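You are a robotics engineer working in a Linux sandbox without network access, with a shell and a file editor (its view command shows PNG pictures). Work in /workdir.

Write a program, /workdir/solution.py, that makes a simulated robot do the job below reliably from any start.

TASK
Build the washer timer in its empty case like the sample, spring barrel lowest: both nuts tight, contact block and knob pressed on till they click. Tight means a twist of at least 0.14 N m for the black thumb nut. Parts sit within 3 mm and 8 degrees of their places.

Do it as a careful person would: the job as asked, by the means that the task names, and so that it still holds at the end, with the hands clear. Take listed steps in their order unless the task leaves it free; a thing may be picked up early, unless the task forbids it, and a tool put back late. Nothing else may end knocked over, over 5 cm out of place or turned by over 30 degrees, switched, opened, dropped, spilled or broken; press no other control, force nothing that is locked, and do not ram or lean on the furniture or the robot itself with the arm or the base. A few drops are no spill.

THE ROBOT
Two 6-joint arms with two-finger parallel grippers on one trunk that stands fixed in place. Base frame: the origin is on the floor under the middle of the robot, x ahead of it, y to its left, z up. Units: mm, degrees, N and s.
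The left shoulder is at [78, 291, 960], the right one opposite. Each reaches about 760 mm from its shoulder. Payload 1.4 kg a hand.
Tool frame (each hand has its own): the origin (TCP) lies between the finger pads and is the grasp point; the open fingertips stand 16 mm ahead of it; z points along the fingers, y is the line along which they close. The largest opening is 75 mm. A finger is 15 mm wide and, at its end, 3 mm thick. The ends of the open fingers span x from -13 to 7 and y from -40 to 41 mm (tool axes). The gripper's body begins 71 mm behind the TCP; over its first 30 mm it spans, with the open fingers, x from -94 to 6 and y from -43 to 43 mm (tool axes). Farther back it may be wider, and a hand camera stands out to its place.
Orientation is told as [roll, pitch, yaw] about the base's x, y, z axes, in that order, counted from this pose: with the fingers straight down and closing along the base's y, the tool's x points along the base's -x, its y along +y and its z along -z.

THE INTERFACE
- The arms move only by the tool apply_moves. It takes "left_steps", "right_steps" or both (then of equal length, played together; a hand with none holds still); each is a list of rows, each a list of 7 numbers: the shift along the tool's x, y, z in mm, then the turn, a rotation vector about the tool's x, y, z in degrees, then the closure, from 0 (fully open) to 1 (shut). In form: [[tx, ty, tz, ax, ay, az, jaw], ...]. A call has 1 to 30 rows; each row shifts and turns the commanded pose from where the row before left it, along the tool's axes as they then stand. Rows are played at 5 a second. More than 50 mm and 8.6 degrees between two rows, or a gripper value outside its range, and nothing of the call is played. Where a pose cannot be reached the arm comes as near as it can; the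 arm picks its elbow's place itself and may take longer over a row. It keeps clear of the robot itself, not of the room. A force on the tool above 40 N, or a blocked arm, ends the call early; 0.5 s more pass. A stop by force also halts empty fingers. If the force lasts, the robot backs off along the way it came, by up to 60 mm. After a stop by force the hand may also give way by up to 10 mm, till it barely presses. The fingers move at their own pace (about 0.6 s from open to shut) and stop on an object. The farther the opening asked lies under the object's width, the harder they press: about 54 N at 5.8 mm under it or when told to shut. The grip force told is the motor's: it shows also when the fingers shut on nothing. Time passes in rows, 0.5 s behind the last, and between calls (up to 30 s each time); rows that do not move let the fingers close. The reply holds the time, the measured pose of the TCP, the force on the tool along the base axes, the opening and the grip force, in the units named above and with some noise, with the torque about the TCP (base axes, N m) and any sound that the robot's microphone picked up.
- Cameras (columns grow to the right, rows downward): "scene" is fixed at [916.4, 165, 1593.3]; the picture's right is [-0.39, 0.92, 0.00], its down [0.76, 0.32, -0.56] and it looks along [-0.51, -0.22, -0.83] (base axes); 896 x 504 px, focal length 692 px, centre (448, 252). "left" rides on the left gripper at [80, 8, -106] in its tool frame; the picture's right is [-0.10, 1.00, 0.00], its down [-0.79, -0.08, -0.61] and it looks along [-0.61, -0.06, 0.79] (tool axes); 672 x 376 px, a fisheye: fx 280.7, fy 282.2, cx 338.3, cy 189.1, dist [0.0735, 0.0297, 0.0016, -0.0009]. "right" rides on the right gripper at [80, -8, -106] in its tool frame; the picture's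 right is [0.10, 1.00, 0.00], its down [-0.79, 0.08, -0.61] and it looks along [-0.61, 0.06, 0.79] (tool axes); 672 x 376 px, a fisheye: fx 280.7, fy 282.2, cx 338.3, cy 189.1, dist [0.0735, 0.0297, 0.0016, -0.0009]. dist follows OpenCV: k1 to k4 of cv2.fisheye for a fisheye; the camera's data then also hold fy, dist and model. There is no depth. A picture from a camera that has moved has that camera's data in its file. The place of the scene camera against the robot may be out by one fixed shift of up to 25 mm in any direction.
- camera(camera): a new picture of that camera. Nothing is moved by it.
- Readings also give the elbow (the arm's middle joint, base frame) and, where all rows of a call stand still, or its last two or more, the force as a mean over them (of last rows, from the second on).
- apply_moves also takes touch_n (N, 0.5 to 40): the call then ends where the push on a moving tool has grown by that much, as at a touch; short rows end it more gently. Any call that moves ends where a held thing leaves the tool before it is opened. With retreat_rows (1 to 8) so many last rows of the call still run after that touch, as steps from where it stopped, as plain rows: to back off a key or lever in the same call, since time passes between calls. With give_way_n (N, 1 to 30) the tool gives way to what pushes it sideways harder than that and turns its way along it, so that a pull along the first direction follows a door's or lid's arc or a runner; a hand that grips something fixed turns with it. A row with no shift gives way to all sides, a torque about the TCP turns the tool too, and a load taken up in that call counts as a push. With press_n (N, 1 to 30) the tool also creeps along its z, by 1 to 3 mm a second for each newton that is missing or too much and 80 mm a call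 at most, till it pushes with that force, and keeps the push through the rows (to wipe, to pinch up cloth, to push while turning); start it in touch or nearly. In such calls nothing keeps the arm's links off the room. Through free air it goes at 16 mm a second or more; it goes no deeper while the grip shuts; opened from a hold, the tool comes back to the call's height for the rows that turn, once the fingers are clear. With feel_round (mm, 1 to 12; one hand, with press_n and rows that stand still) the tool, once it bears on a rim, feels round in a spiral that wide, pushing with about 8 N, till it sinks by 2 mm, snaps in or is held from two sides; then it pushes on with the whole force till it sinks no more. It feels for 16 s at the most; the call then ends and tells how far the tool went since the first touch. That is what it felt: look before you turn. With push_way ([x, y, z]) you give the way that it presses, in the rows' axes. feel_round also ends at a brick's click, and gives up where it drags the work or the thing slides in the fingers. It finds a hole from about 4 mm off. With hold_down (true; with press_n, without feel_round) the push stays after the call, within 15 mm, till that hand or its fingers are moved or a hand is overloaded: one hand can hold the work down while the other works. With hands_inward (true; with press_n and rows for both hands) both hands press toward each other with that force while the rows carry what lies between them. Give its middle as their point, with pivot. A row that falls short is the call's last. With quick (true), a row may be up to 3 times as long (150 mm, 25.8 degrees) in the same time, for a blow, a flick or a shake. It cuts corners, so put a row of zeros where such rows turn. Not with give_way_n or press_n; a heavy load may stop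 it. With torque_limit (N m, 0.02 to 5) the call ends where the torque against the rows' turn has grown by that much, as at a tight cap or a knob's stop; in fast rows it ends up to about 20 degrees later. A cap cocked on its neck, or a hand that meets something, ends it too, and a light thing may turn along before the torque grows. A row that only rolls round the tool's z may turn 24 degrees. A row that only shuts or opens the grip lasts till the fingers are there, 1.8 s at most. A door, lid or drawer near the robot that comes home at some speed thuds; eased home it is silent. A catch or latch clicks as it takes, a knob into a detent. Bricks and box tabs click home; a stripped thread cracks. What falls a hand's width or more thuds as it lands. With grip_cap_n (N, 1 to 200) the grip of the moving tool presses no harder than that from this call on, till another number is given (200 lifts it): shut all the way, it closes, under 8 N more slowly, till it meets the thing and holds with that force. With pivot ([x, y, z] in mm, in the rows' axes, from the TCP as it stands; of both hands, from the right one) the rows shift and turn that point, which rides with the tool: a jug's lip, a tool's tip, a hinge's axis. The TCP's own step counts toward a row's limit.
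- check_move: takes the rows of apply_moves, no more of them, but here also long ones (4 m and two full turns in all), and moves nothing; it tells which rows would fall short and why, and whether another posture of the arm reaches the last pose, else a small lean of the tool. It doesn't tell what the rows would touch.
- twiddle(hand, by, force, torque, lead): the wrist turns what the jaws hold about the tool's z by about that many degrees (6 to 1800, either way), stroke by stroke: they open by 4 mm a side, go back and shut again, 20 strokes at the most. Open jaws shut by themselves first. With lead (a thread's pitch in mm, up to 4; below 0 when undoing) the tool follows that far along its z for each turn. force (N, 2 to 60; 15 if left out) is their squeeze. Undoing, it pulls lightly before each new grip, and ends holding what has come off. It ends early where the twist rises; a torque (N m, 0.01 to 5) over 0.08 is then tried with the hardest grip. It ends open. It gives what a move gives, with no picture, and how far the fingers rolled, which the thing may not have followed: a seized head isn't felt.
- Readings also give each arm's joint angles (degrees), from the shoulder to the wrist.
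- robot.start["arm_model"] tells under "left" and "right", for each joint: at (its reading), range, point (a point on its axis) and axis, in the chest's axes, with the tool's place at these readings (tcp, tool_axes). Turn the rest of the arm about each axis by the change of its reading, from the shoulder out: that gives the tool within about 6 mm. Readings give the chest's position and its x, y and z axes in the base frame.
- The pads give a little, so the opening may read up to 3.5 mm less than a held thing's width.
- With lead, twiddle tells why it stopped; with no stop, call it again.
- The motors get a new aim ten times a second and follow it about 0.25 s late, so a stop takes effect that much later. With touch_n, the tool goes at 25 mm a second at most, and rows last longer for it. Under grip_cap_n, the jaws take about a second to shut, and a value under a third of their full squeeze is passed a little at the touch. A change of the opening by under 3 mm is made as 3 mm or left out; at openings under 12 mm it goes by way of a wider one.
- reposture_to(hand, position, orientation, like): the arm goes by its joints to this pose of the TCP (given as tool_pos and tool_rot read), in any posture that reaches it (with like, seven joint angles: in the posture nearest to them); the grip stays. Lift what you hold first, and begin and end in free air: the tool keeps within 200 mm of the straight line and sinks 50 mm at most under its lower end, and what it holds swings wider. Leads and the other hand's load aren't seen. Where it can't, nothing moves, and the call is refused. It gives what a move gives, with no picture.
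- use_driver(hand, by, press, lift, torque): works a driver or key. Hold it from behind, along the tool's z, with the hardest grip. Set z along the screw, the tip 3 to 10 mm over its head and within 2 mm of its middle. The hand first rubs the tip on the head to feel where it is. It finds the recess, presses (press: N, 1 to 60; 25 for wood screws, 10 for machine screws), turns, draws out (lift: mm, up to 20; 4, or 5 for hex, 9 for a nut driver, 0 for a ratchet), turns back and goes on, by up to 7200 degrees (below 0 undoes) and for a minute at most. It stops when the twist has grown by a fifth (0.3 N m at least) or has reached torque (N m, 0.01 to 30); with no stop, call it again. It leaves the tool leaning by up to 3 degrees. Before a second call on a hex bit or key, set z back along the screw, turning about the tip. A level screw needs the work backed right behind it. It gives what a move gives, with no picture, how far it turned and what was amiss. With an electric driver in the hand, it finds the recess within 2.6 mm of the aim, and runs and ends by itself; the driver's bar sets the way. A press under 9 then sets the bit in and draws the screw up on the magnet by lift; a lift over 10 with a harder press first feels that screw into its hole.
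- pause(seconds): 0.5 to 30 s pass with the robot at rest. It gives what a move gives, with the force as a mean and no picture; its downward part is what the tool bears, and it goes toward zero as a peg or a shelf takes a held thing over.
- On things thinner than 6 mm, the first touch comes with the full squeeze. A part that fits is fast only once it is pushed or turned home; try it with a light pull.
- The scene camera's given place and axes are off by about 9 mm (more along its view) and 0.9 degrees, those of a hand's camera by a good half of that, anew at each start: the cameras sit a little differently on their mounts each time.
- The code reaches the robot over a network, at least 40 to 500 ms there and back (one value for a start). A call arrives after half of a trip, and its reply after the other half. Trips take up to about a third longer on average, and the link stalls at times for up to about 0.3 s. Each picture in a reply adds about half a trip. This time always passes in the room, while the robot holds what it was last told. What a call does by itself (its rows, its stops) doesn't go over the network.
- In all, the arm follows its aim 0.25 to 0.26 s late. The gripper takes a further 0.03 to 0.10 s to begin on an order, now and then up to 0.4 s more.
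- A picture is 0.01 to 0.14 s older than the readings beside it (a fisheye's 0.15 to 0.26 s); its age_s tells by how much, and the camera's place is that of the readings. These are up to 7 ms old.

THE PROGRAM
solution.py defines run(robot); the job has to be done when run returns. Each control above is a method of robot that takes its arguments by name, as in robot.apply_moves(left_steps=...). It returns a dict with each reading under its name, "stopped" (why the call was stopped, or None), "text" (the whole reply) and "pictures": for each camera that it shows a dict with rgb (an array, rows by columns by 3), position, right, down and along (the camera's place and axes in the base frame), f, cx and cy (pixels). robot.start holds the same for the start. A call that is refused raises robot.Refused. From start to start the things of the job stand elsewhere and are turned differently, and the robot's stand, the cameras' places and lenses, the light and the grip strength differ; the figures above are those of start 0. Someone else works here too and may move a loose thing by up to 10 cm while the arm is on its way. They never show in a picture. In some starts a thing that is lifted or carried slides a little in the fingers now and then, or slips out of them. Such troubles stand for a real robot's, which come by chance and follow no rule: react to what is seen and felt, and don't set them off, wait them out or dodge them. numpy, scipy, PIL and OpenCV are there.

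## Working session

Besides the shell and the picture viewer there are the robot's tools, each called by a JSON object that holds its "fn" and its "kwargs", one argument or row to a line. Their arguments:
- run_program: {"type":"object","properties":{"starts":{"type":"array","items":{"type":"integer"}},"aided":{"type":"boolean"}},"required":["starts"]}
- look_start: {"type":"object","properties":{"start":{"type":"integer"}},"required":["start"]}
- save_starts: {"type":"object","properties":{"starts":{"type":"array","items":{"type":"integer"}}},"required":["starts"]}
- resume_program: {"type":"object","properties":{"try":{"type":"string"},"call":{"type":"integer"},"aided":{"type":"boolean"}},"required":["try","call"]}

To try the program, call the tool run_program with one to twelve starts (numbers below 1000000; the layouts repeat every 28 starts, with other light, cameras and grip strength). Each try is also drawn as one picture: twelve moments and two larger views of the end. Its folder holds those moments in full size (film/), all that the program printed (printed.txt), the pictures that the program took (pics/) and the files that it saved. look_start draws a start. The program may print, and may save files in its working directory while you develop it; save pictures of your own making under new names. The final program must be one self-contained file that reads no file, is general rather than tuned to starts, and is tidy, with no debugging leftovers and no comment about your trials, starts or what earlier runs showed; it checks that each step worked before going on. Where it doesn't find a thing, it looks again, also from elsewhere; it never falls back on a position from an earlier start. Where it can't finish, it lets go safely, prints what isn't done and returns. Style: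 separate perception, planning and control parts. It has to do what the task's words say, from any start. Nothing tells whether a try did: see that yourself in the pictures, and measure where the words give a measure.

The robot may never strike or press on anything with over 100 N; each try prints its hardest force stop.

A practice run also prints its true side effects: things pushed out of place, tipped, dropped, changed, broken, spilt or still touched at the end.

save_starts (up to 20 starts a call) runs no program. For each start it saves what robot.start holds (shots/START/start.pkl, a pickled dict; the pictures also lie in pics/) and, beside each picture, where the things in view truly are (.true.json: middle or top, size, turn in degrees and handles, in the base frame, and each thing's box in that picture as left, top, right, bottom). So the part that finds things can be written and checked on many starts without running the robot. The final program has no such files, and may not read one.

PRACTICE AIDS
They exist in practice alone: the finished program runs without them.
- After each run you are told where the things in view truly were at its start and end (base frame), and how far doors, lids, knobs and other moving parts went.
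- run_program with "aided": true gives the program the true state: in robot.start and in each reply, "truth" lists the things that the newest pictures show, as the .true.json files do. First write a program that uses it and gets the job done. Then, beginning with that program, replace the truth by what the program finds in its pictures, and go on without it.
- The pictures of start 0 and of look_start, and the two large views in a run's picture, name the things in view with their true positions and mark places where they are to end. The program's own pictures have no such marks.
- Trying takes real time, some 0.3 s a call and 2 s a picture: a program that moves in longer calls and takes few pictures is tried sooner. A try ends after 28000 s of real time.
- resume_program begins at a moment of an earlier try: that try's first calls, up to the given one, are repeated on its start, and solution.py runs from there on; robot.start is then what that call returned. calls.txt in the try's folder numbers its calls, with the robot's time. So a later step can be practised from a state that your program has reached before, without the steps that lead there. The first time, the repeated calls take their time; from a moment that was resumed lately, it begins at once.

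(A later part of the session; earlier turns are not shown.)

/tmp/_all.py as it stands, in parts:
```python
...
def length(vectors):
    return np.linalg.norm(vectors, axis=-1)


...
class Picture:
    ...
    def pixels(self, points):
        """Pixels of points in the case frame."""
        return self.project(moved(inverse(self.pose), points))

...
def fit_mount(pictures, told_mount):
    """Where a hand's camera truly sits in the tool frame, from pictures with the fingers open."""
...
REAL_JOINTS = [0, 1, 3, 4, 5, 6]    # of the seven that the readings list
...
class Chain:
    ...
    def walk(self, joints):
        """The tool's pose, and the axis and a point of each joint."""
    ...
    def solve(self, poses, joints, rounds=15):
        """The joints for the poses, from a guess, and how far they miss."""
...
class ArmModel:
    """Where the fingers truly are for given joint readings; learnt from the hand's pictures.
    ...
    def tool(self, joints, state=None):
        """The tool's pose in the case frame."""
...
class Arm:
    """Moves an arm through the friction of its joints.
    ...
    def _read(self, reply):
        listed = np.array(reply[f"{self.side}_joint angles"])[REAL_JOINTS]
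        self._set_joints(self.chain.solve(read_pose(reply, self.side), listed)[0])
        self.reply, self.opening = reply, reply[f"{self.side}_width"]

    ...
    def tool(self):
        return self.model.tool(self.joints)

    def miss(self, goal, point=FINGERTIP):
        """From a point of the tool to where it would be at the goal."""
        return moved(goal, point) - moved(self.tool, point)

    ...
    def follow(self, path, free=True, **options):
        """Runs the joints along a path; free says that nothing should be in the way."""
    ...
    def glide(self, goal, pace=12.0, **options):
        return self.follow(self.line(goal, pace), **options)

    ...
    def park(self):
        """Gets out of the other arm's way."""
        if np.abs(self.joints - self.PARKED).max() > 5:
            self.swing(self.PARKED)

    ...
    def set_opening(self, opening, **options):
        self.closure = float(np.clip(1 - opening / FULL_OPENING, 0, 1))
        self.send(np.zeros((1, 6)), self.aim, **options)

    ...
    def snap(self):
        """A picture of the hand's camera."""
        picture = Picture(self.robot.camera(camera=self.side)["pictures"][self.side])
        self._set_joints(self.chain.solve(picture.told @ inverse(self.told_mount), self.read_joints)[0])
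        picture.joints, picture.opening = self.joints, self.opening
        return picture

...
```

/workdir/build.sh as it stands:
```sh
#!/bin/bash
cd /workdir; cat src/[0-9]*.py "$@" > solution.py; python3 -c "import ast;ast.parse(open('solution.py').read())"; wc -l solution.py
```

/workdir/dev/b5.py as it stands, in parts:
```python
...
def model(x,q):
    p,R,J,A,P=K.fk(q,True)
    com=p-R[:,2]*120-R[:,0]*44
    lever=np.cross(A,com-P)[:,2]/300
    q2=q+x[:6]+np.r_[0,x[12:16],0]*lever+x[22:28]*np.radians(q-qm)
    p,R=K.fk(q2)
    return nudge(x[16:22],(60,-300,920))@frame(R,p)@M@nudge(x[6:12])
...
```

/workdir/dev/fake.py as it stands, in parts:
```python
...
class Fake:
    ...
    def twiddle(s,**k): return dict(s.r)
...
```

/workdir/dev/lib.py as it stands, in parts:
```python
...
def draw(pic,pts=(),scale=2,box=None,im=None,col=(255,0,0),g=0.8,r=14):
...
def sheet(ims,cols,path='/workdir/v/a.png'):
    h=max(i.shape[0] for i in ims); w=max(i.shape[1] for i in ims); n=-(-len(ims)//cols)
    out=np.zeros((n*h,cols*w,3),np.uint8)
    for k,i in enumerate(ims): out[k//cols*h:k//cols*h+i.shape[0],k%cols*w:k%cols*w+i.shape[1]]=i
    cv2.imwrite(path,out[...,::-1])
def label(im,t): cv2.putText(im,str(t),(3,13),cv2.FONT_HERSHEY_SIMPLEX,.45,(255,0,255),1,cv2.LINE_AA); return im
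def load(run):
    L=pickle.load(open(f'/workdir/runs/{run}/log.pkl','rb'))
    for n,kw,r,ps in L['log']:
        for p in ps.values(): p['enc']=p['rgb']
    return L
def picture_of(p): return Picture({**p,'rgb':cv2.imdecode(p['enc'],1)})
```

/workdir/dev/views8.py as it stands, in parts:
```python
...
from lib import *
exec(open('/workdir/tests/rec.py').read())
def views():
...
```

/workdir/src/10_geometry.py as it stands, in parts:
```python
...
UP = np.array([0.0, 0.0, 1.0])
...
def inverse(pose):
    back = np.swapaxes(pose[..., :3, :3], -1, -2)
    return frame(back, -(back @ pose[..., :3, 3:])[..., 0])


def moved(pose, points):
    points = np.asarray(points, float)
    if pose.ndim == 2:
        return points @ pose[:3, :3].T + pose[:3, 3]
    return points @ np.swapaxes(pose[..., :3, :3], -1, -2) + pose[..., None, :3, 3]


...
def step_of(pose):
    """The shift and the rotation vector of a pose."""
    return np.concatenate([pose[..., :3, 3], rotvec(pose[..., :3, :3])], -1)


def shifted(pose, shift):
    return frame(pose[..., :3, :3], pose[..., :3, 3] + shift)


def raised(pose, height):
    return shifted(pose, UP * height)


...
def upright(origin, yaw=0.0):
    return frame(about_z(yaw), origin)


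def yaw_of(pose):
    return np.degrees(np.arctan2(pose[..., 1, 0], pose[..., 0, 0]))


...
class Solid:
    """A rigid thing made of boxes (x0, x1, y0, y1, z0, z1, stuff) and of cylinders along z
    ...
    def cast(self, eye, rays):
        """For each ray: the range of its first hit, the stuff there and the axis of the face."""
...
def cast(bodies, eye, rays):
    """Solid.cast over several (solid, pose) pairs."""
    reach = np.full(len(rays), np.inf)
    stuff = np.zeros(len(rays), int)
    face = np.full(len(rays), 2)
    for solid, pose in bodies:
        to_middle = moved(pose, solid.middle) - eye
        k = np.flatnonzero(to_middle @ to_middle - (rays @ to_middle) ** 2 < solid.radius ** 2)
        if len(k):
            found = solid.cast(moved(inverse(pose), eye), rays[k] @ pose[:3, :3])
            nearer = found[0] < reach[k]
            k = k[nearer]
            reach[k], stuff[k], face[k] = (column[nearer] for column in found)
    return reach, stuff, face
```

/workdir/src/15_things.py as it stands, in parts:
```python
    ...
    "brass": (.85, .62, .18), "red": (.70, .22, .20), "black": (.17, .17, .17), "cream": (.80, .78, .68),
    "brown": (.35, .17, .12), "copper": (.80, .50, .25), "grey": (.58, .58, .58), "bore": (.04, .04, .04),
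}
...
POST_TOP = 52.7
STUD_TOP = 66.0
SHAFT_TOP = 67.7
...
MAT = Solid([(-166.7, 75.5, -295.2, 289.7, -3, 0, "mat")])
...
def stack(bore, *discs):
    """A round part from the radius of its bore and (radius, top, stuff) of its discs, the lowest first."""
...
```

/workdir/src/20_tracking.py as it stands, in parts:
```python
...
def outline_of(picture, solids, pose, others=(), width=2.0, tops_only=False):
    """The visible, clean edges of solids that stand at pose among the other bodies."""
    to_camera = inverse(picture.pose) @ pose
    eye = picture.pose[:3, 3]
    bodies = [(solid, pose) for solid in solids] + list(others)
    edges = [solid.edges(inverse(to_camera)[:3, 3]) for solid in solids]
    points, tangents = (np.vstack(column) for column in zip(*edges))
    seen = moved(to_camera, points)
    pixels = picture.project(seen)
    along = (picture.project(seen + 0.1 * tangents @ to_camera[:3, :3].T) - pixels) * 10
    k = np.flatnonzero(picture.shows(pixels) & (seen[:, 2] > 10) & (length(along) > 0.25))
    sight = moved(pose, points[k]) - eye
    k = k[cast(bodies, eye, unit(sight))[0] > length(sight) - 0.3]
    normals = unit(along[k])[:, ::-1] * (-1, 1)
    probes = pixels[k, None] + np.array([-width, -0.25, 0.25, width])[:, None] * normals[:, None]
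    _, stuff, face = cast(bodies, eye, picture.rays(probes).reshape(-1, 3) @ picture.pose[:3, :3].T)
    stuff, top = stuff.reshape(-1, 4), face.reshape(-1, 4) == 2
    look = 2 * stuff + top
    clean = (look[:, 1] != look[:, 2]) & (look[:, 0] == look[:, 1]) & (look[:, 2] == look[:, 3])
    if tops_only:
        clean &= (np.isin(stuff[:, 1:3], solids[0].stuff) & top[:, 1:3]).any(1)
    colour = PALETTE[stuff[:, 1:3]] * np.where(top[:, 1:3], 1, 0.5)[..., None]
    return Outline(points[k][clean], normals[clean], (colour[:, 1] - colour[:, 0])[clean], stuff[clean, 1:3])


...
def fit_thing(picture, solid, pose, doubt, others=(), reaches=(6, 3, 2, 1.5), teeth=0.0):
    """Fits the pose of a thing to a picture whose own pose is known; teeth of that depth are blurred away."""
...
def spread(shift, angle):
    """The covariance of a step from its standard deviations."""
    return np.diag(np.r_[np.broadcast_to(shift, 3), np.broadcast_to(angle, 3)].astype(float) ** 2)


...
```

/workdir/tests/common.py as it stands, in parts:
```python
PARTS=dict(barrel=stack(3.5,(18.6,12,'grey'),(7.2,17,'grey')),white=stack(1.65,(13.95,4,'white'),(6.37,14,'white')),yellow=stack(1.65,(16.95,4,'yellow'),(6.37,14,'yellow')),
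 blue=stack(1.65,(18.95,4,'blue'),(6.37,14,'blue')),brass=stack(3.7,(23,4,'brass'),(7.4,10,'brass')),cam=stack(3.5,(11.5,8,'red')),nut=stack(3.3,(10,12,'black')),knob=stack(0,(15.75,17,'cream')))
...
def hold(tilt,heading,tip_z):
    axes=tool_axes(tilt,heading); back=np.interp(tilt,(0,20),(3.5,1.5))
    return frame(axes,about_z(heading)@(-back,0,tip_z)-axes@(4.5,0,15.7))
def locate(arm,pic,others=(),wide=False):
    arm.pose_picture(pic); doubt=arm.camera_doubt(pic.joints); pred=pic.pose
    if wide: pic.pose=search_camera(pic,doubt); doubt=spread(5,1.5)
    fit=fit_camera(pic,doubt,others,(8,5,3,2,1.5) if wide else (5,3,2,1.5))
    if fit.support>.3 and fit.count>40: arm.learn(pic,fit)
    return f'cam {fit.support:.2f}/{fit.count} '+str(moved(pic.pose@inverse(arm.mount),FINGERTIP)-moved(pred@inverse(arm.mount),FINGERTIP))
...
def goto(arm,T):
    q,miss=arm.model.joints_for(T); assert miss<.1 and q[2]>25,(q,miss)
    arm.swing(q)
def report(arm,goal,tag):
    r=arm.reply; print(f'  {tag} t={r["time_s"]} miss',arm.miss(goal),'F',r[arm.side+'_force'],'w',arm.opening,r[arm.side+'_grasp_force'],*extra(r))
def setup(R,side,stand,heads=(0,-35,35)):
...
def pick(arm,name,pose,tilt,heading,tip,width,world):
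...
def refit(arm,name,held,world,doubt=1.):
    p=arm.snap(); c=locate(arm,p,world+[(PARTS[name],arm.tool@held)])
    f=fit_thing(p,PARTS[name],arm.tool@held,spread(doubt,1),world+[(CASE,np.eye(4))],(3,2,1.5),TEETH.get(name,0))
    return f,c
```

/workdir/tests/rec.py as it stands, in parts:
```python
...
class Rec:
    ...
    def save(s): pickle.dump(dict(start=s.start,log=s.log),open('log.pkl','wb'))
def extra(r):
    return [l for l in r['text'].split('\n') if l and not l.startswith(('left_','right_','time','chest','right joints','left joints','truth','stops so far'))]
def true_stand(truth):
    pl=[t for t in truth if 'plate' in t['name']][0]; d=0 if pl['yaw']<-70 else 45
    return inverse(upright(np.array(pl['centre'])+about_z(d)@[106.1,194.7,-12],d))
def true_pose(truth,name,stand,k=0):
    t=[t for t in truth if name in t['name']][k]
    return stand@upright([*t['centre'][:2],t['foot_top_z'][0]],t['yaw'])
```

View /workdir/v/a.png

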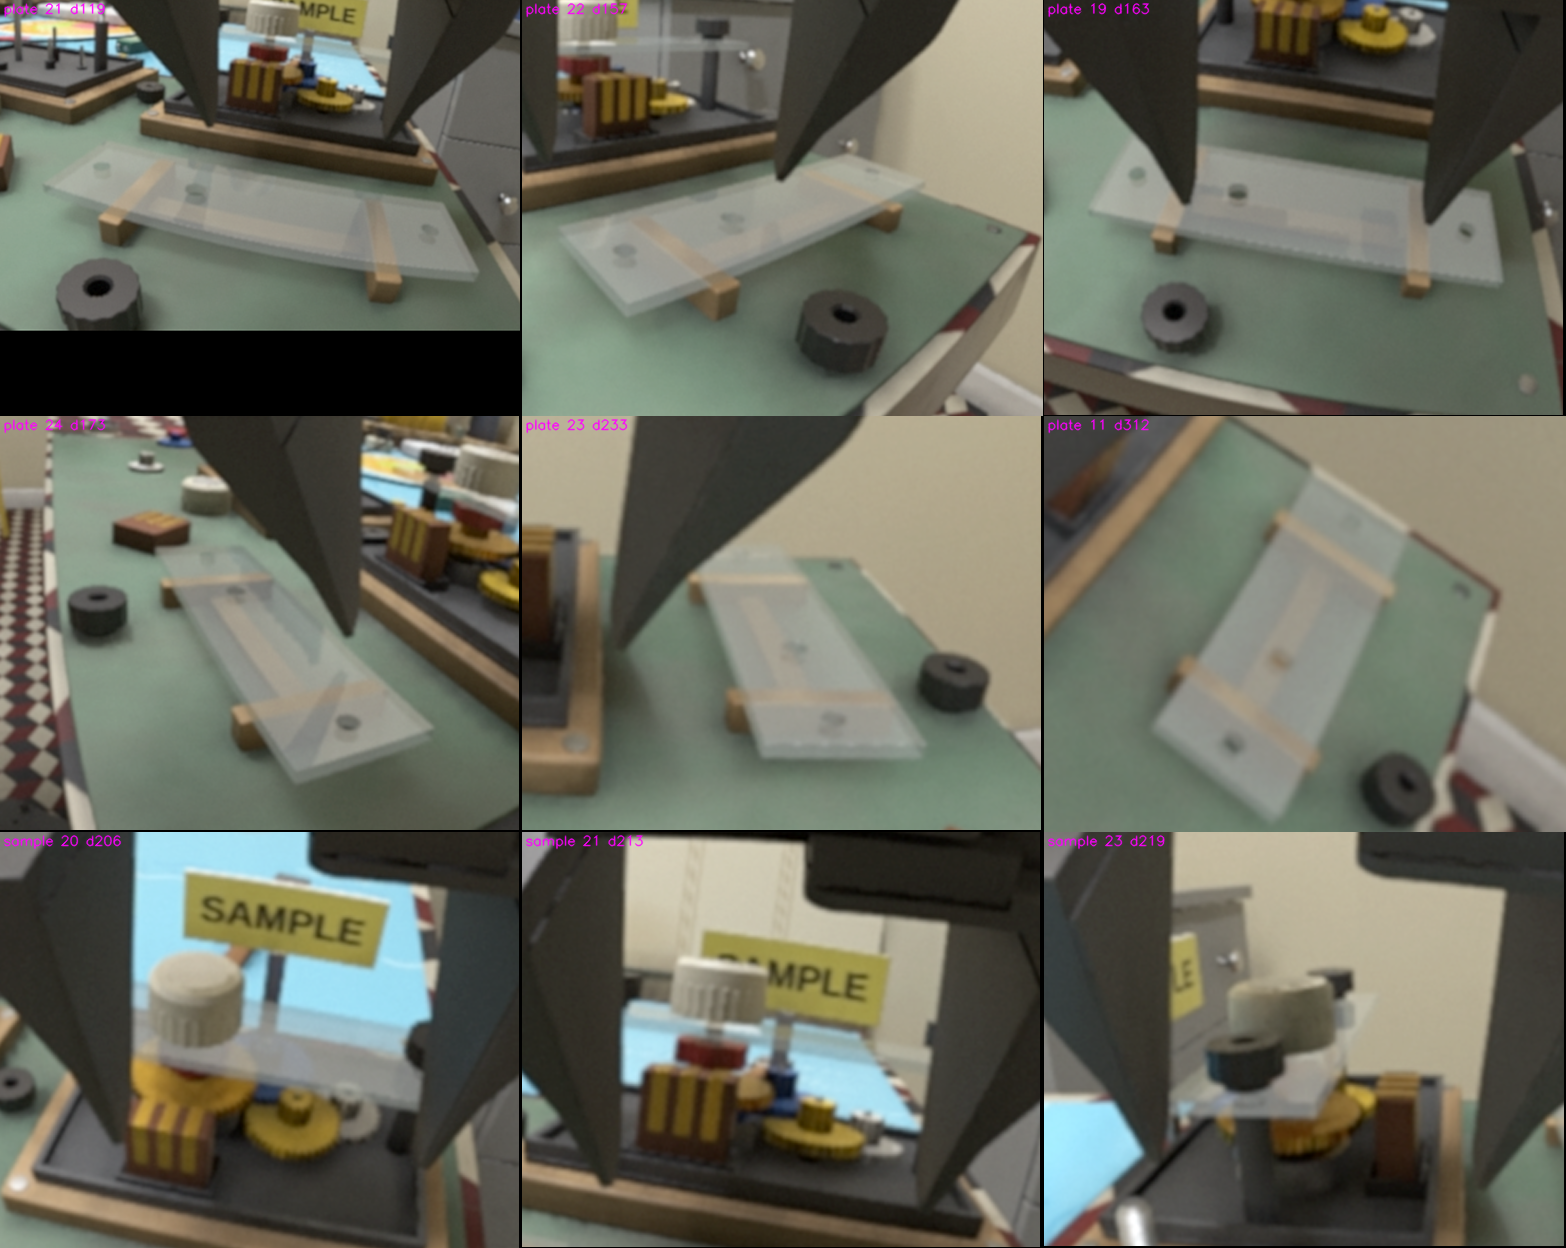

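```bash
cd /workdir; python3 - <<'E'
import re
p='src/10_geometry.py'; s=open(p).read()
s=s.replace('''    """Solid.cast over several (solid, pose) pairs."""
    reach = np.full(len(rays), np.inf)
    stuff = np.zeros(len(rays), int)
    face = np.full(len(rays), 2)
''','''    """For each ray: the range of its first hit on (solid, pose) pairs, the stuff there, and if it faces up."""
    reach = np.full(len(rays), np.inf)
    stuff = np.zeros(len(rays), int)
    top = np.ones(len(rays), bool)
''').replace('''            reach[k], stuff[k], face[k] = (column[nearer] for column in found)
    return reach, stuff, face''','''            reach[k], stuff[k], face = (column[nearer] for column in found)
            top[k] = np.abs(pose[2, face]) > 0.7
    return reach, stuff, top''')
open(p,'w').write(s)
p='src/20_tracking.py'; s=open(p).read()
s=s.replace('''    _, stuff, face = cast(''','''    _, stuff, top = cast(''').replace("stuff.reshape(-1, 4), face.reshape(-1, 4) == 2","stuff.reshape(-1, 4), top.reshape(-1, 4)")
open(p,'w').write(s)
p='src/15_things.py'; s=open(p).read()
s=s.replace('''"brown": (.35, .17, .12), "copper": (.80, .50, .25), "grey": (.58, .58, .58), "bore": (.04, .04, .04),''','''"brown": (.58, .36, .27), "grey": (.58, .58, .58), "clear": (.60, .63, .62), "bore": (.04, .04, .04),''')
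open(p,'w').write(s)
E
cat >> tests/common.py <<'E'
PARTS['knob']=stack(0,(15.6,16.5,'cream'),(13.6,18.6,'cream'))
PARTS['plate']=Solid([(-20,20,-71,71,0,4,'clear')])
def block_solid():
    boxes=[(-6,6,-14,14,0,30,'brown')]
    for y in (-8.5,0,8.5): boxes+=[(-6.3,-5.9,y-2.3,y+2.3,10,30.3,'brass'),(-6.3,6,y-2.3,y+2.3,29.9,30.3,'brass')]
    return Solid(boxes,spacing=1.5)
PARTS['contact']=block_solid()
def descend(arm,pt,target,depth,round_=True):
    """joints that take the point over the target and then down"""
    rates=arm.rates(pt); miss=target-moved(arm.tool,pt)
    n=arm.model.stand[:3,:3]@arm.chain.walk(arm.joints)[1][1]
    use=[1,2,3]; side=miss@n; r6=rates[5]@n
    if round_ and abs(r6)>.35 and abs(side/r6)<5: use.append(5)
    elif abs(side)>.5: use.append(4)
    axes=arm.chain.walk(arm.joints)[1]@arm.model.stand[:3,:3].T
    A=np.vstack([rates.T,axes@n])[:,use]; P=np.linalg.pinv(A)
    first=np.zeros(6); first[use]=P@np.r_[miss,0]; down=np.zeros(6); down[use]=P@np.r_[0,0,-1,0]; down[4:]=0
    lat=np.zeros(6); lat[4:]=first[4:]
    return [arm.joints+lat+.3*(first-lat),arm.joints+lat+.7*(first-lat),arm.joints+first]+[arm.joints+first+down*d for d in np.linspace(0,depth,5)[1:]]
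def peck(arm,name,held,seat,top,world,pt=None,depth=8,tries=8,round_=True):
    goal=seat@inverse(held); up=top-seat[2,3]; pt=held[:3,3] if pt is None else pt; tgt=moved(goal,pt)+UP*up
    for k in range(tries):
        t0=arm.robot.t; arm.glide(raised(goal,up+4),pace=8)
        if k%3==0:
            f,c=refit(arm,name,held,world); print(name,c,'heldfit',step_of(inverse(arm.tool@held)@f.pose),round(f.support,2),f.count)
        e0=step_of(inverse(raised(seat,up))@arm.tool@held)
        arm.follow(descend(arm,pt,tgt,depth,round_),free=False); e=step_of(inverse(raised(seat,up))@arm.tool@held)
        print('  peck',e0,'->',e,'F',arm.reply[arm.side+'_force'],round(arm.robot.t-t0,1),*extra(arm.reply))
        if e[2]<-2.5: return True
        arm.glide(raised(goal,up+14),pace=8,free=False)
def truth_of(arm,name):
    return [(moved(arm.model.stand,x['centre']),np.array(x['foot_top_z'])-738,x['tilt'],x['yaw']) for x in arm.robot.truth if name in x['name']]
E
cat > tests/t4.py <<'E'
def run(robot):
    R=Rec(robot); truth=list(R.truth); stand=true_stand(truth)
    try:
        Arm(R,'left').park(); arm=setup(R,'right',stand,heads=(0,-20,20)); world=[]; mat=[(MAT,np.eye(4))]
        # plate
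        pose=true_pose(truth,'plate',stand); pose=upright(pose[:3,3],yaw_of(pose)+90); G=shifted(hold(0,90,-5),(0,10,0)); solid=PARTS['plate']
        goto(arm,raised(pose@G,85)); arm.glide(raised(pose@G,30),pace=20)
        p=arm.snap(); c=locate(arm,p); f=fit_thing(p,solid,pose,spread([2,2,.5],[.3,.3,2]),mat,(5,3,2,1.5)); print('plate',c,step_of(inverse(pose)@f.pose),f.support,f.count); pose=f.pose
        arm.closure=1-54/75; arm.glide(raised(pose@G,10)); arm.glide(pose@G,pace=5); report(arm,pose@G,'at')
        arm.set_opening(0); report(arm,pose@G,'shut'); held=inverse(arm.tool)@pose; print('held',step_of(G@held))
        arm.glide(raised(arm.tool,90),pace=25,free=False)
        f,c=refit(arm,'plate',held,world,2); print(c,'heldfit',step_of(inverse(arm.tool@held)@f.pose),f.support,f.count); held=inverse(arm.tool)@f.pose
        seat=upright((0,0,POST_TOP)); goto(arm,raised(seat@inverse(held),40))
        peck(arm,'plate',held,seat,SHAFT_TOP,world,pt=moved(held,(0,22,0)),depth=10,round_=False)
        goal=seat@inverse(held); arm.glide(raised(goal,-3),pace=4,free=False); report(arm,goal,'seat')
        arm.set_opening(50); arm.glide(raised(arm.tool,40),free=False); arm.set_opening(75); arm.snap(); print(truth_of(arm,'plate'),len(R.log)); world.append((solid,seat))
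        # nut
        pose=true_pose(truth,'nut',stand); held=pick(arm,'nut',pose,0,40,0.5,20,mat)
        seat=upright((0,-60,POST_TOP+4),50); goto(arm,raised(seat@inverse(held),40))
        peck(arm,'nut',held,seat,STUD_TOP,world,tries=4)
        print('calls',len(R.log)); goal=seat@inverse(held)
        for k in range(3):
            r=R.twiddle(hand='right',by=720,force=15,torque=0.2,lead=1.0); arm.aim=None; arm._read(r); report(arm,goal,'twiddle'); arm.snap(); print(truth_of(arm,'nut'))
    finally: R.save()
E
./build.sh tests/rec.py tests/common.py tests/t4.py; python3 dev/fake.py 17 2>&1 | tail -5
```

```text
1023 solution.py
[(array([-93.1,  15.3,   6. ]), array([ 0., 12.]), 0, 106.0), (array([-106.1,   88.3,    6. ]), array([ 0., 12.]), 0, 87.0)]
  twiddle t=59.400000000000006 miss [-0.4   1.3  -0.32] F [0.5, 0.6, -1.0] w 12 0.1
[(array([-93.1,  15.3,   6. ]), array([ 0., 12.]), 0, 106.0), (array([-106.1,   88.3,    6. ]), array([ 0., 12.]), 0, 87.0)]
  twiddle t=59.400000000000006 miss [-0.4   1.3  -0.32] F [0.5, 0.6, -1.0] w 12 0.1
[(array([-93.1,  15.3,   6. ]), array([ 0., 12.]), 0, 106.0), (array([-106.1,   88.3,    6. ]), array([ 0., 12.]), 0, 87.0)]
```

{"fn": "run_program", "kwargs": {
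  "starts": [17],
  "aided": true
}}

```text
start 17: the program ran to its end; ended at 140 s after 47 calls; force stops 0; side effects: tm plate is still touched; tm nut is still touched; picture: runs/013_start17/film.png
truly, at the start (base frame, mm): spring barrel middle [388.0, -156.0, 746.0], turned 52.0 degrees; white gear middle [453.0, 14.0, 745.0], turned 160.0 degrees; yellow gear middle [488.0, 306.0, 742.0], turned 91.0 degrees; blue gear middle [403.0, 106.0, 745.0], turned -22.0 degrees; brass gear middle [514.0, 66.0, 743.0], turned 90.0 degrees; switch cam middle [366.0, 193.0, 742.0], turned 38.0 degrees; timer top plate middle [386.0, -285.0, 750.0], turned -90.0 degrees; contact block middle [558.0, 171.0, 744.0], turned -121.0 degrees; black thumb nut middle [399.0, -75.0, 744.0], turned 106.0 degrees; black thumb nut middle [386.0, -2.0, 744.0], turned 87.0 degrees; timer knob middle [447.0, 251.0, 744.0], turned 129.0 degrees; soldering gun plug middle [618.0, 525.0, 773.0], turned -99.0 degrees; block battery middle [658.0, -140.0, 744.0], turned 100.0 degrees; block battery middle [659.0, -80.0, 744.0], turned 80.0 degrees; power strip switch middle [650.0, 520.0, 765.0], turned to 12.0 degrees (shut -12.0, open 12.0)
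truly, at the end (base frame, mm): spring barrel middle [388.0, -156.0, 746.0], turned 52.0 degrees; white gear middle [453.0, 14.0, 745.0], turned 160.0 degrees; yellow gear middle [488.0, 306.0, 742.0], turned 91.0 degrees; blue gear middle [403.0, 106.0, 745.0], turned -22.0 degrees; brass gear middle [514.0, 66.0, 743.0], turned 90.0 degrees; switch cam middle [366.0, 193.0, 742.0], turned 38.0 degrees; timer top plate middle [492.0, -89.0, 795.0], turned -90.0 degrees; contact block middle [558.0, 171.0, 744.0], turned -121.0 degrees; black thumb nut middle [492.0, -150.0, 805.0], turned 3.0 degrees; black thumb nut middle [386.0, -2.0, 744.0], turned 87.0 degrees; timer knob middle [447.0, 251.0, 744.0], turned 129.0 degrees; block battery middle [658.0, -140.0, 744.0], turned 100.0 degrees; block battery middle [659.0, -80.0, 744.0], turned 80.0 degrees; dusting brush middle [689.0, -268.0, 741.0], turned -10.0 degrees; cartridge fuse middle [748.0, -141.0, 741.0], turned -70.0 degrees; cartridge fuse middle [748.0, -80.0, 741.0], turned -90.0 degrees
truly, parts that move: power strip switch turns from -12 (shut) to 12 (open) degrees: 12 at the start, 12 to 12 on the way, 12 at the end
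mount [-5.27  1.03  1.32  0.02  0.09  0.32] 0.8112496422406543
cam 0.80/1095 [ 1.18  2.16 -0.65]
cam 0.77/1081 [ 0.04 -0.39  0.71]
cam 0.75/910 [-1.27  0.45  0.27]
plate cam 0.49/364 [-1.24  1.07 -0.62] [ 0.05 -3.49 -0.75 -0.09 -0.04 -0.03] 0.847130061586956 100
  at t=23.6 miss [0.43 1.27 0.78] F [-0.1, -0.2, 1.0] w 54.0 0.1
  shut t=25.1 miss [0.82 2.   1.33] F [-0.1, 0.4, 3.1] w 39.1 58.6
held [ 0.82  2.01  1.33  0.   -0.28  0.31]
cam 0.69/611 [1.45 0.2  0.75] heldfit [-0.48 -0.   -2.6   0.1  -0.15 -0.14] 0.9929004691072291 55
plate cam 0.71/275 [ 0.78 -0.04  1.06] heldfit [ 0.02 -0.   -0.13 -0.01 -0.03  0.12] 0.87 55
  peck [ 0.19 -0.99  5.21 -0.03 -0.18 -0.21] -> [-1.59  0.06 -3.16  0.54  0.1  -0.46] F [3.7, 2.5, 3.0] 4.4
  seat t=38.5 miss [  1.66   0.18 -13.06] F [0.2, 1.0, 6.7] w 39.1 58.7
[(array([-0.1,  3.3, 70. ]), array([66., 75.]), 2, -90.0)] 26
nut cam 0.63/832 [ 0.85 -0.46  0.15] part [-0.28  0.16 -0.9 ] 0.57 73
  trim 0.2 down t=56.1 miss [-1.04 -1.54 -0.03] F [-0.4, -0.2, 3.9] w 32.3 0.3
  part [-0.56 -0.45 -0.64] 0.31 72
  shut t=57.3 miss [-2.4  -1.45 -0.5 ] F [1.7, -0.5, 4.4] w 18.6 59.0
  held [ 3.78  0.43 16.7 ] planned [ 1.  -0.  16.2]
nut cam 0.70/504 [-0.49  0.55 -0.51] heldfit [ 0.49  0.37  0.46 -0.05  0.06 -0.  ] 0.21 50
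  peck [ 2.71 -1.19  4.67 -0.46 -0.2   0.07] -> [-0.73  1.58 -7.01 -0.15 -0.28  0.73] F [-2.2, -1.0, 3.8] 4.6
calls 41
  twiddle t=97.3 miss [ 0.74 -6.02  0.41] F [3.7, 1.9, 2.5] w 19.4 13.3 fingers rolled: 173.0 strokes: 5 stopped: the arm has no room for the strokes
[(array([ -0.1, -59.7,  67. ]), array([61., 73.]), 0, -1.0), (array([-106.1,   88.3,    6. ]), array([ 0., 12.]), 0, 87.0)]
  twiddle t=137.4 miss [ 9.12 -3.   -0.11] F [1.0, -0.3, 2.2] w 30.8 13.0 fingers rolled: 2.0 strokes: 2 stopped: the grip shut on nothing
[(array([ -0.1, -59.7,  67. ]), array([61., 73.]), 0, 3.0), (array([-106.1,   88.3,    6. ]), array([ 0., 12.]), 0, 87.0)]
  twiddle t=139.7 miss [ 9.24 -3.22 -0.11] F [1.6, 1.2, 2.3] w 30.4 16.7 fingers rolled: 0.0 strokes: 0 stopped: the jaws are shut, and hold nothing
[(array([ -0.1, -59.7,  67. ]), array([61., 73.]), 0, 3.0), (array([-106.1,   88.3,    6. ]), array([ 0., 12.]), 0, 87.0)]
```

```bash
cd /workdir; head -c 2500 runs/013_start17/printed.txt
```

```text
mount [-5.27  1.03  1.32  0.02  0.09  0.32] 0.8112496422406543
cam 0.80/1095 [ 1.18  2.16 -0.65]
cam 0.77/1081 [ 0.04 -0.39  0.71]
cam 0.75/910 [-1.27  0.45  0.27]
plate cam 0.49/364 [-1.24  1.07 -0.62] [ 0.05 -3.49 -0.75 -0.09 -0.04 -0.03] 0.847130061586956 100
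  at t=23.6 miss [0.43 1.27 0.78] F [-0.1, -0.2, 1.0] w 54.0 0.1
  shut t=25.1 miss [0.82 2.   1.33] F [-0.1, 0.4, 3.1] w 39.1 58.6
held [ 0.82  2.01  1.33  0.   -0.28  0.31]
cam 0.69/611 [1.45 0.2  0.75] heldfit [-0.48 -0.   -2.6   0.1  -0.15 -0.14] 0.9929004691072291 55
plate cam 0.71/275 [ 0.78 -0.04  1.06] heldfit [ 0.02 -0.   -0.13 -0.01 -0.03  0.12] 0.87 55
  peck [ 0.19 -0.99  5.21 -0.03 -0.18 -0.21] -> [-1.59  0.06 -3.16  0.54  0.1  -0.46] F [3.7, 2.5, 3.0] 4.4
  seat t=38.5 miss [  1.66   0.18 -13.06] F [0.2, 1.0, 6.7] w 39.1 58.7
[(array([-0.1,  3.3, 70. ]), array([66., 75.]), 2, -90.0)] 26
nut cam 0.63/832 [ 0.85 -0.46  0.15] part [-0.28  0.16 -0.9 ] 0.57 73
  trim 0.2 down t=56.1 miss [-1.04 -1.54 -0.03] F [-0.4, -0.2, 3.9] w 32.3 0.3
  part [-0.56 -0.45 -0.64] 0.31 72
  shut t=57.3 miss [-2.4  -1.45 -0.5 ] F [1.7, -0.5, 4.4] w 18.6 59.0
  held [ 3.78  0.43 16.7 ] planned [ 1.  -0.  16.2]
nut cam 0.70/504 [-0.49  0.55 -0.51] heldfit [ 0.49  0.37  0.46 -0.05  0.06 -0.  ] 0.21 50
  peck [ 2.71 -1.19  4.67 -0.46 -0.2   0.07] -> [-0.73  1.58 -7.01 -0.15 -0.28  0.73] F [-2.2, -1.0, 3.8] 4.6
calls 41
  twiddle t=97.3 miss [ 0.74 -6.02  0.41] F [3.7, 1.9, 2.5] w 19.4 13.3 fingers rolled: 173.0 strokes: 5 stopped: the arm has no room for the strokes
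[(array([ -0.1, -59.7,  67. ]), array([61., 73.]), 0, -1.0), (array([-106.1,   88.3,    6. ]), array([ 0., 12.]), 0, 87.0)]
  twiddle t=137.4 miss [ 9.12 -3.   -0.11] F [1.0, -0.3, 2.2] w 30.8 13.0 fingers rolled: 2.0 strokes: 2 stopped: the grip shut on nothing
[(array([ -0.1, -59.7,  67. ]), array([61., 73.]), 0, 3.0), (array([-106.1,   88.3,    6. ]), array([ 0., 12.]), 0, 87.0)]
  twiddle t=139.7 miss [ 9.24 -3.22 -0.11] F [1.6, 1.2, 2.3] w 30.4 16.7 fingers rolled: 0.0 strokes: 0 stopped: the jaws are shut, and hold nothing
[(array([ -0.1, -59.7,  67. ]), array([61., 73.]), 0, 3.0), (array([-106.1,   88.3,    6. ]), array([ 0., 12.]), 0, 87.0)]
```

View /workdir/runs/013_start17/film.png

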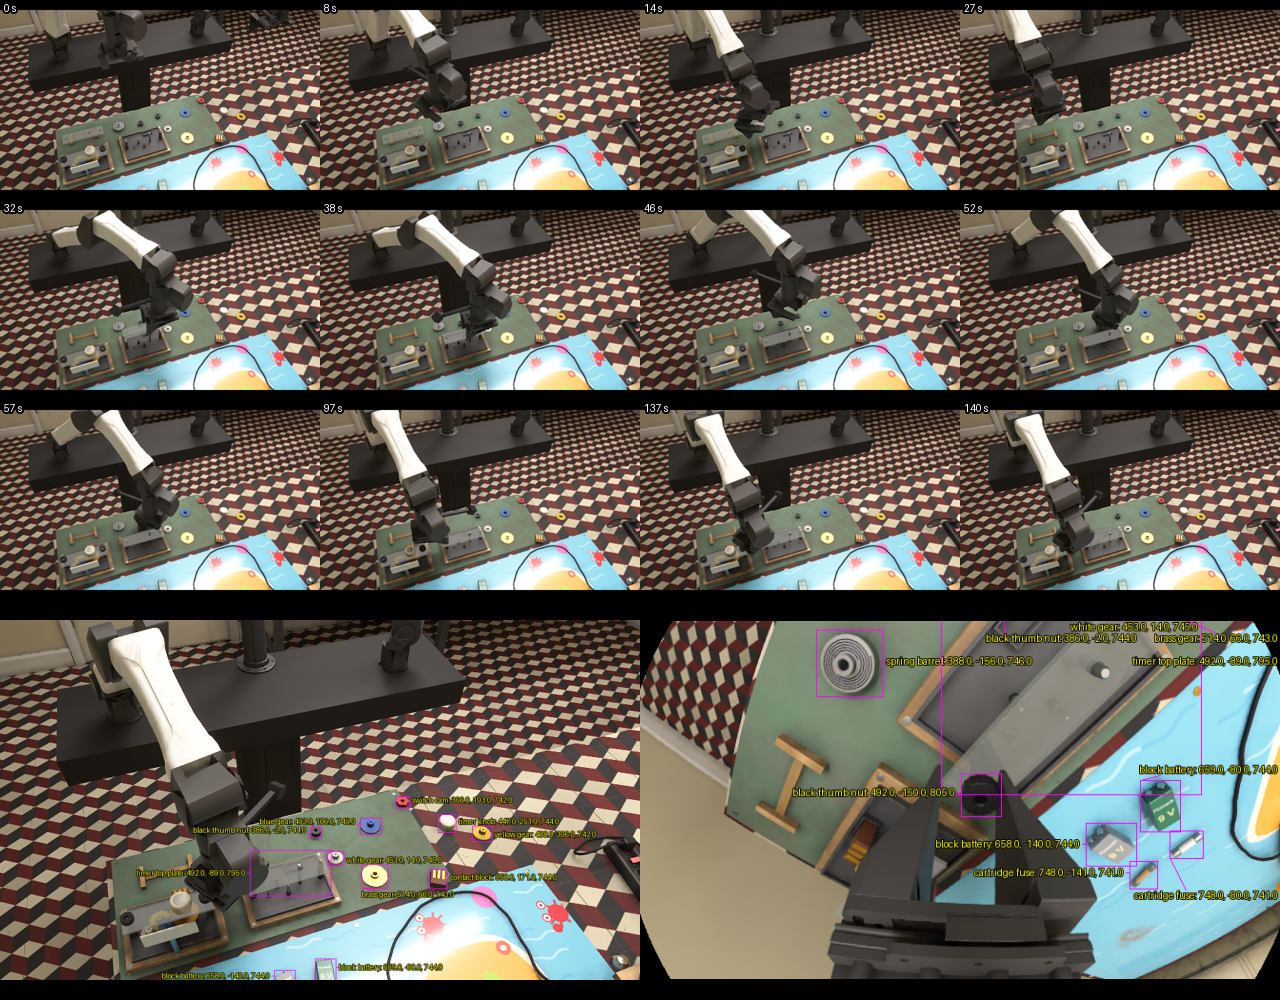

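```bash
cd /workdir/dev; cat > pics.py <<'E'
from lib import *
L=load(sys.argv[1]); idx=[int(a) for a in sys.argv[2:]]
P=[(i,picture_of(list(ps.values())[0])) for i,(n,kw,r,ps) in enumerate(L['log']) if n=='camera']
print([i for i,p in P])
ims=[label(np.ascontiguousarray(draw(p,scale=1.15)[::-1,::-1]),i) for i,p in P if i in idx]
if ims: sheet(ims,2)
E
python3 pics.py 013_start17 10 15 17 25 37 42; cat ../runs/013_start17/calls.txt | tail -12
```

```text
[4, 6, 8, 11, 16, 19, 25, 28, 34, 39, 42, 44, 46]
36 57.3 s apply_moves
37 59.3 s apply_moves
38 63.1 s apply_moves
39 65.1 s apply_moves
40 65.2 s camera
41 67.7 s apply_moves
42 97.3 s twiddle
43 97.4 s camera
44 137.4 s twiddle
45 137.5 s camera
46 139.7 s twiddle
47 139.7 s camera
```

```bash
cd /workdir/dev; python3 pics.py 013_start17 11 16 19 25 39 42
```

```text
[4, 6, 8, 11, 16, 19, 25, 28, 34, 39, 42, 44, 46]
```

View /workdir/v/a.png

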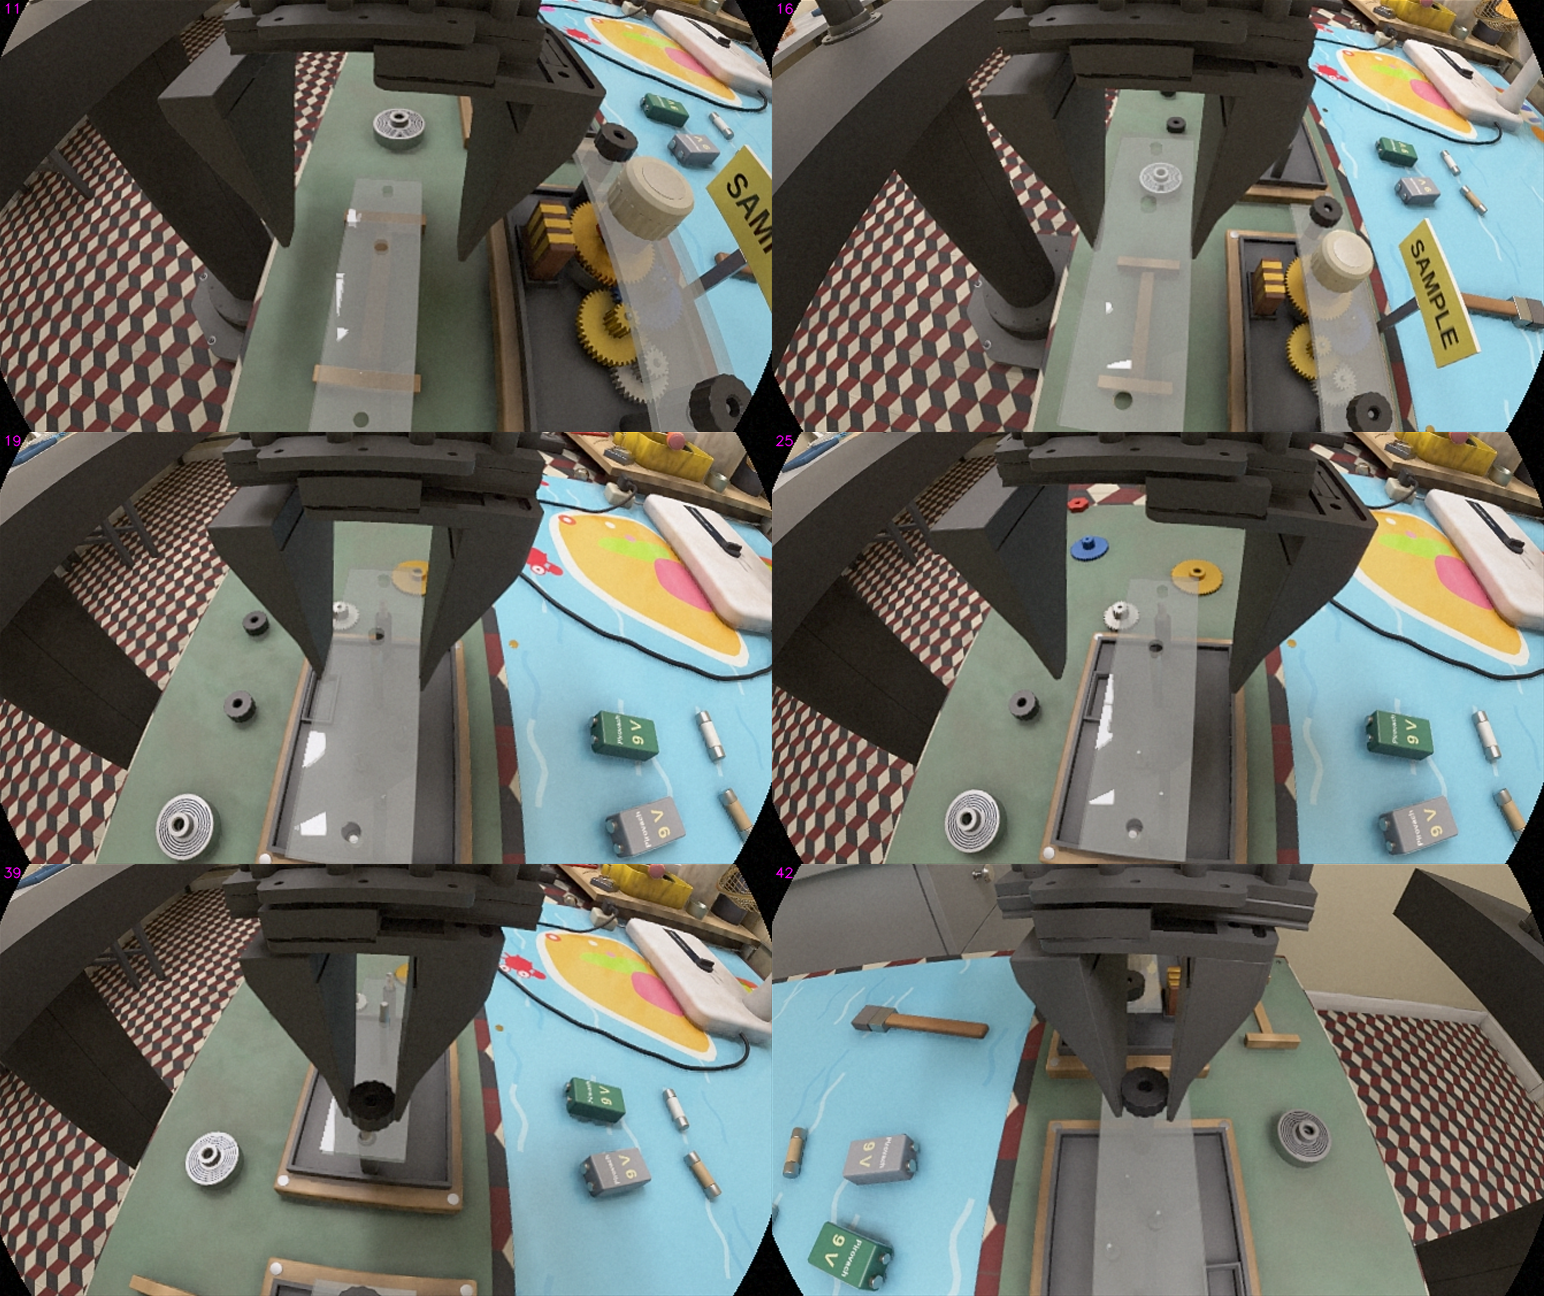

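```bash
cd /workdir/dev; cat > replay.py <<'E'
"""dev: rebuilds arm model & picture poses from a log (joints from picture.told)"""
from lib import *
exec(open('/workdir/tests/rec.py').read()); exec(open('/workdir/tests/common.py').read())
def replay(run,side='right'):
    L=load(run); st=L['start']; stand=true_stand(st['truth'])
    class Rb: start=st
    arm=Arm(Rb,side); arm.model=ArmModel(arm.chain,stand); out={}; q=arm.joints; w=75
    for i,(n,kw,r,ps) in enumerate(L['log']):
        if n=='camera' and side in ps:
            p=picture_of(ps[side]); p.joints=arm.chain.solve(p.told@inverse(arm.told_mount),q)[0]; p.opening=w; p.truth=r.get('truth'); out[i]=p
        elif side+'_width' in r: q=np.array(r[side+'_joint angles'])[REAL_JOINTS]; w=r[side+'_width']
    P=list(out.values()); arm.mount=fit_mount(P[:3],arm.told_mount).pose
    for k,p in enumerate(P): p.msg=locate(arm,p,wide=k<2)
    return arm,out,stand,L
E
cat > c3.py <<'E'
from replay import *
arm,P,stand,L=replay('013_start17')
for i,p in P.items(): print(i,p.msg,[(moved(stand,t['centre']),np.array(t['foot_top_z'])-738,t['tilt']) for t in p.truth if 'plate' in t['name']])
ims=[]
for i,T in ((11,upright((-106.1,-194.7,10))),(25,upright((-.1,3.3,67.7))),(42,upright((0,0,52.7)))):
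    p=P[i]; a=np.linspace(0,2*np.pi,16)
    pts=np.vstack([np.c_[3.3*np.cos(a),y+3.3*np.sin(a),0*a+4] for y in (-60,22,60)]+[Solid([(-20,20,-71,71,0,4,'clear')],spacing=4).points])
    for y in (-55,22,60):
        c=moved(T,(0,y,4)); u=p.pixels(c[None])[0]; r=26*281/length(c-p.pose[:3,3])
        ims.append(label(draw(p,p.pixels(moved(T,pts)),210/r,(u[0]-r,u[1]-r,u[0]+r,u[1]+r),r=18),(i,y)))
sheet(ims,3)
E
python3 c3.py
```

```text
4 cam 0.80/1098 [-0.08  3.53 -0.24] [(array([-106.1, -194.7,   12. ]), array([10., 14.]), 0)]
6 cam 0.77/1081 [ 1.22 -2.96 -0.26] [(array([-106.1, -194.7,   12. ]), array([10., 14.]), 0)]
8 cam 0.75/910 [-1.46  0.37 -0.83] [(array([-106.1, -194.7,   12. ]), array([10., 14.]), 0)]
11 cam 0.47/361 [-0.05 -1.11  0.79] [(array([-106.1, -194.7,   12. ]), array([10., 14.]), 0)]
16 cam 0.69/613 [2.48 1.09 0.69] [(array([-103.1, -196.7,  104. ]), array([102., 106.]), 0)]
19 cam 0.52/604 [-1.39  0.86 -1.56] [(array([ 0.9,  1.3, 79. ]), array([77., 82.]), 1)]
25 cam 0.50/662 [0.58 0.22 0.1 ] [(array([-0.1,  3.3, 70. ]), array([66., 75.]), 2)]
28 cam 0.63/832 [0.72 1.77 1.6 ] [(array([-0.1, -0.7, 55. ]), array([53., 57.]), 0)]
34 cam 0.59/707 [ 1.64 -1.8   1.  ] [(array([-0.1, -0.7, 55. ]), array([53., 57.]), 0)]
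39 cam 0.37/682 [0.78 0.11 0.8 ] [(array([-0.1, -0.7, 55. ]), array([53., 57.]), 0)]
42 cam 0.57/594 [-0.89 -1.82 -3.21] [(array([-0.1, -0.7, 55. ]), array([52., 58.]), 3)]
44 cam 0.65/770 [-2.28  1.3  -1.53] [(array([-0.1,  1.3, 57. ]), array([48., 66.]), 20)]
46 cam 0.62/769 [-0.01  0.01 -0.04] [(array([-0.1,  1.3, 57. ]), array([48., 66.]), 20)]
```

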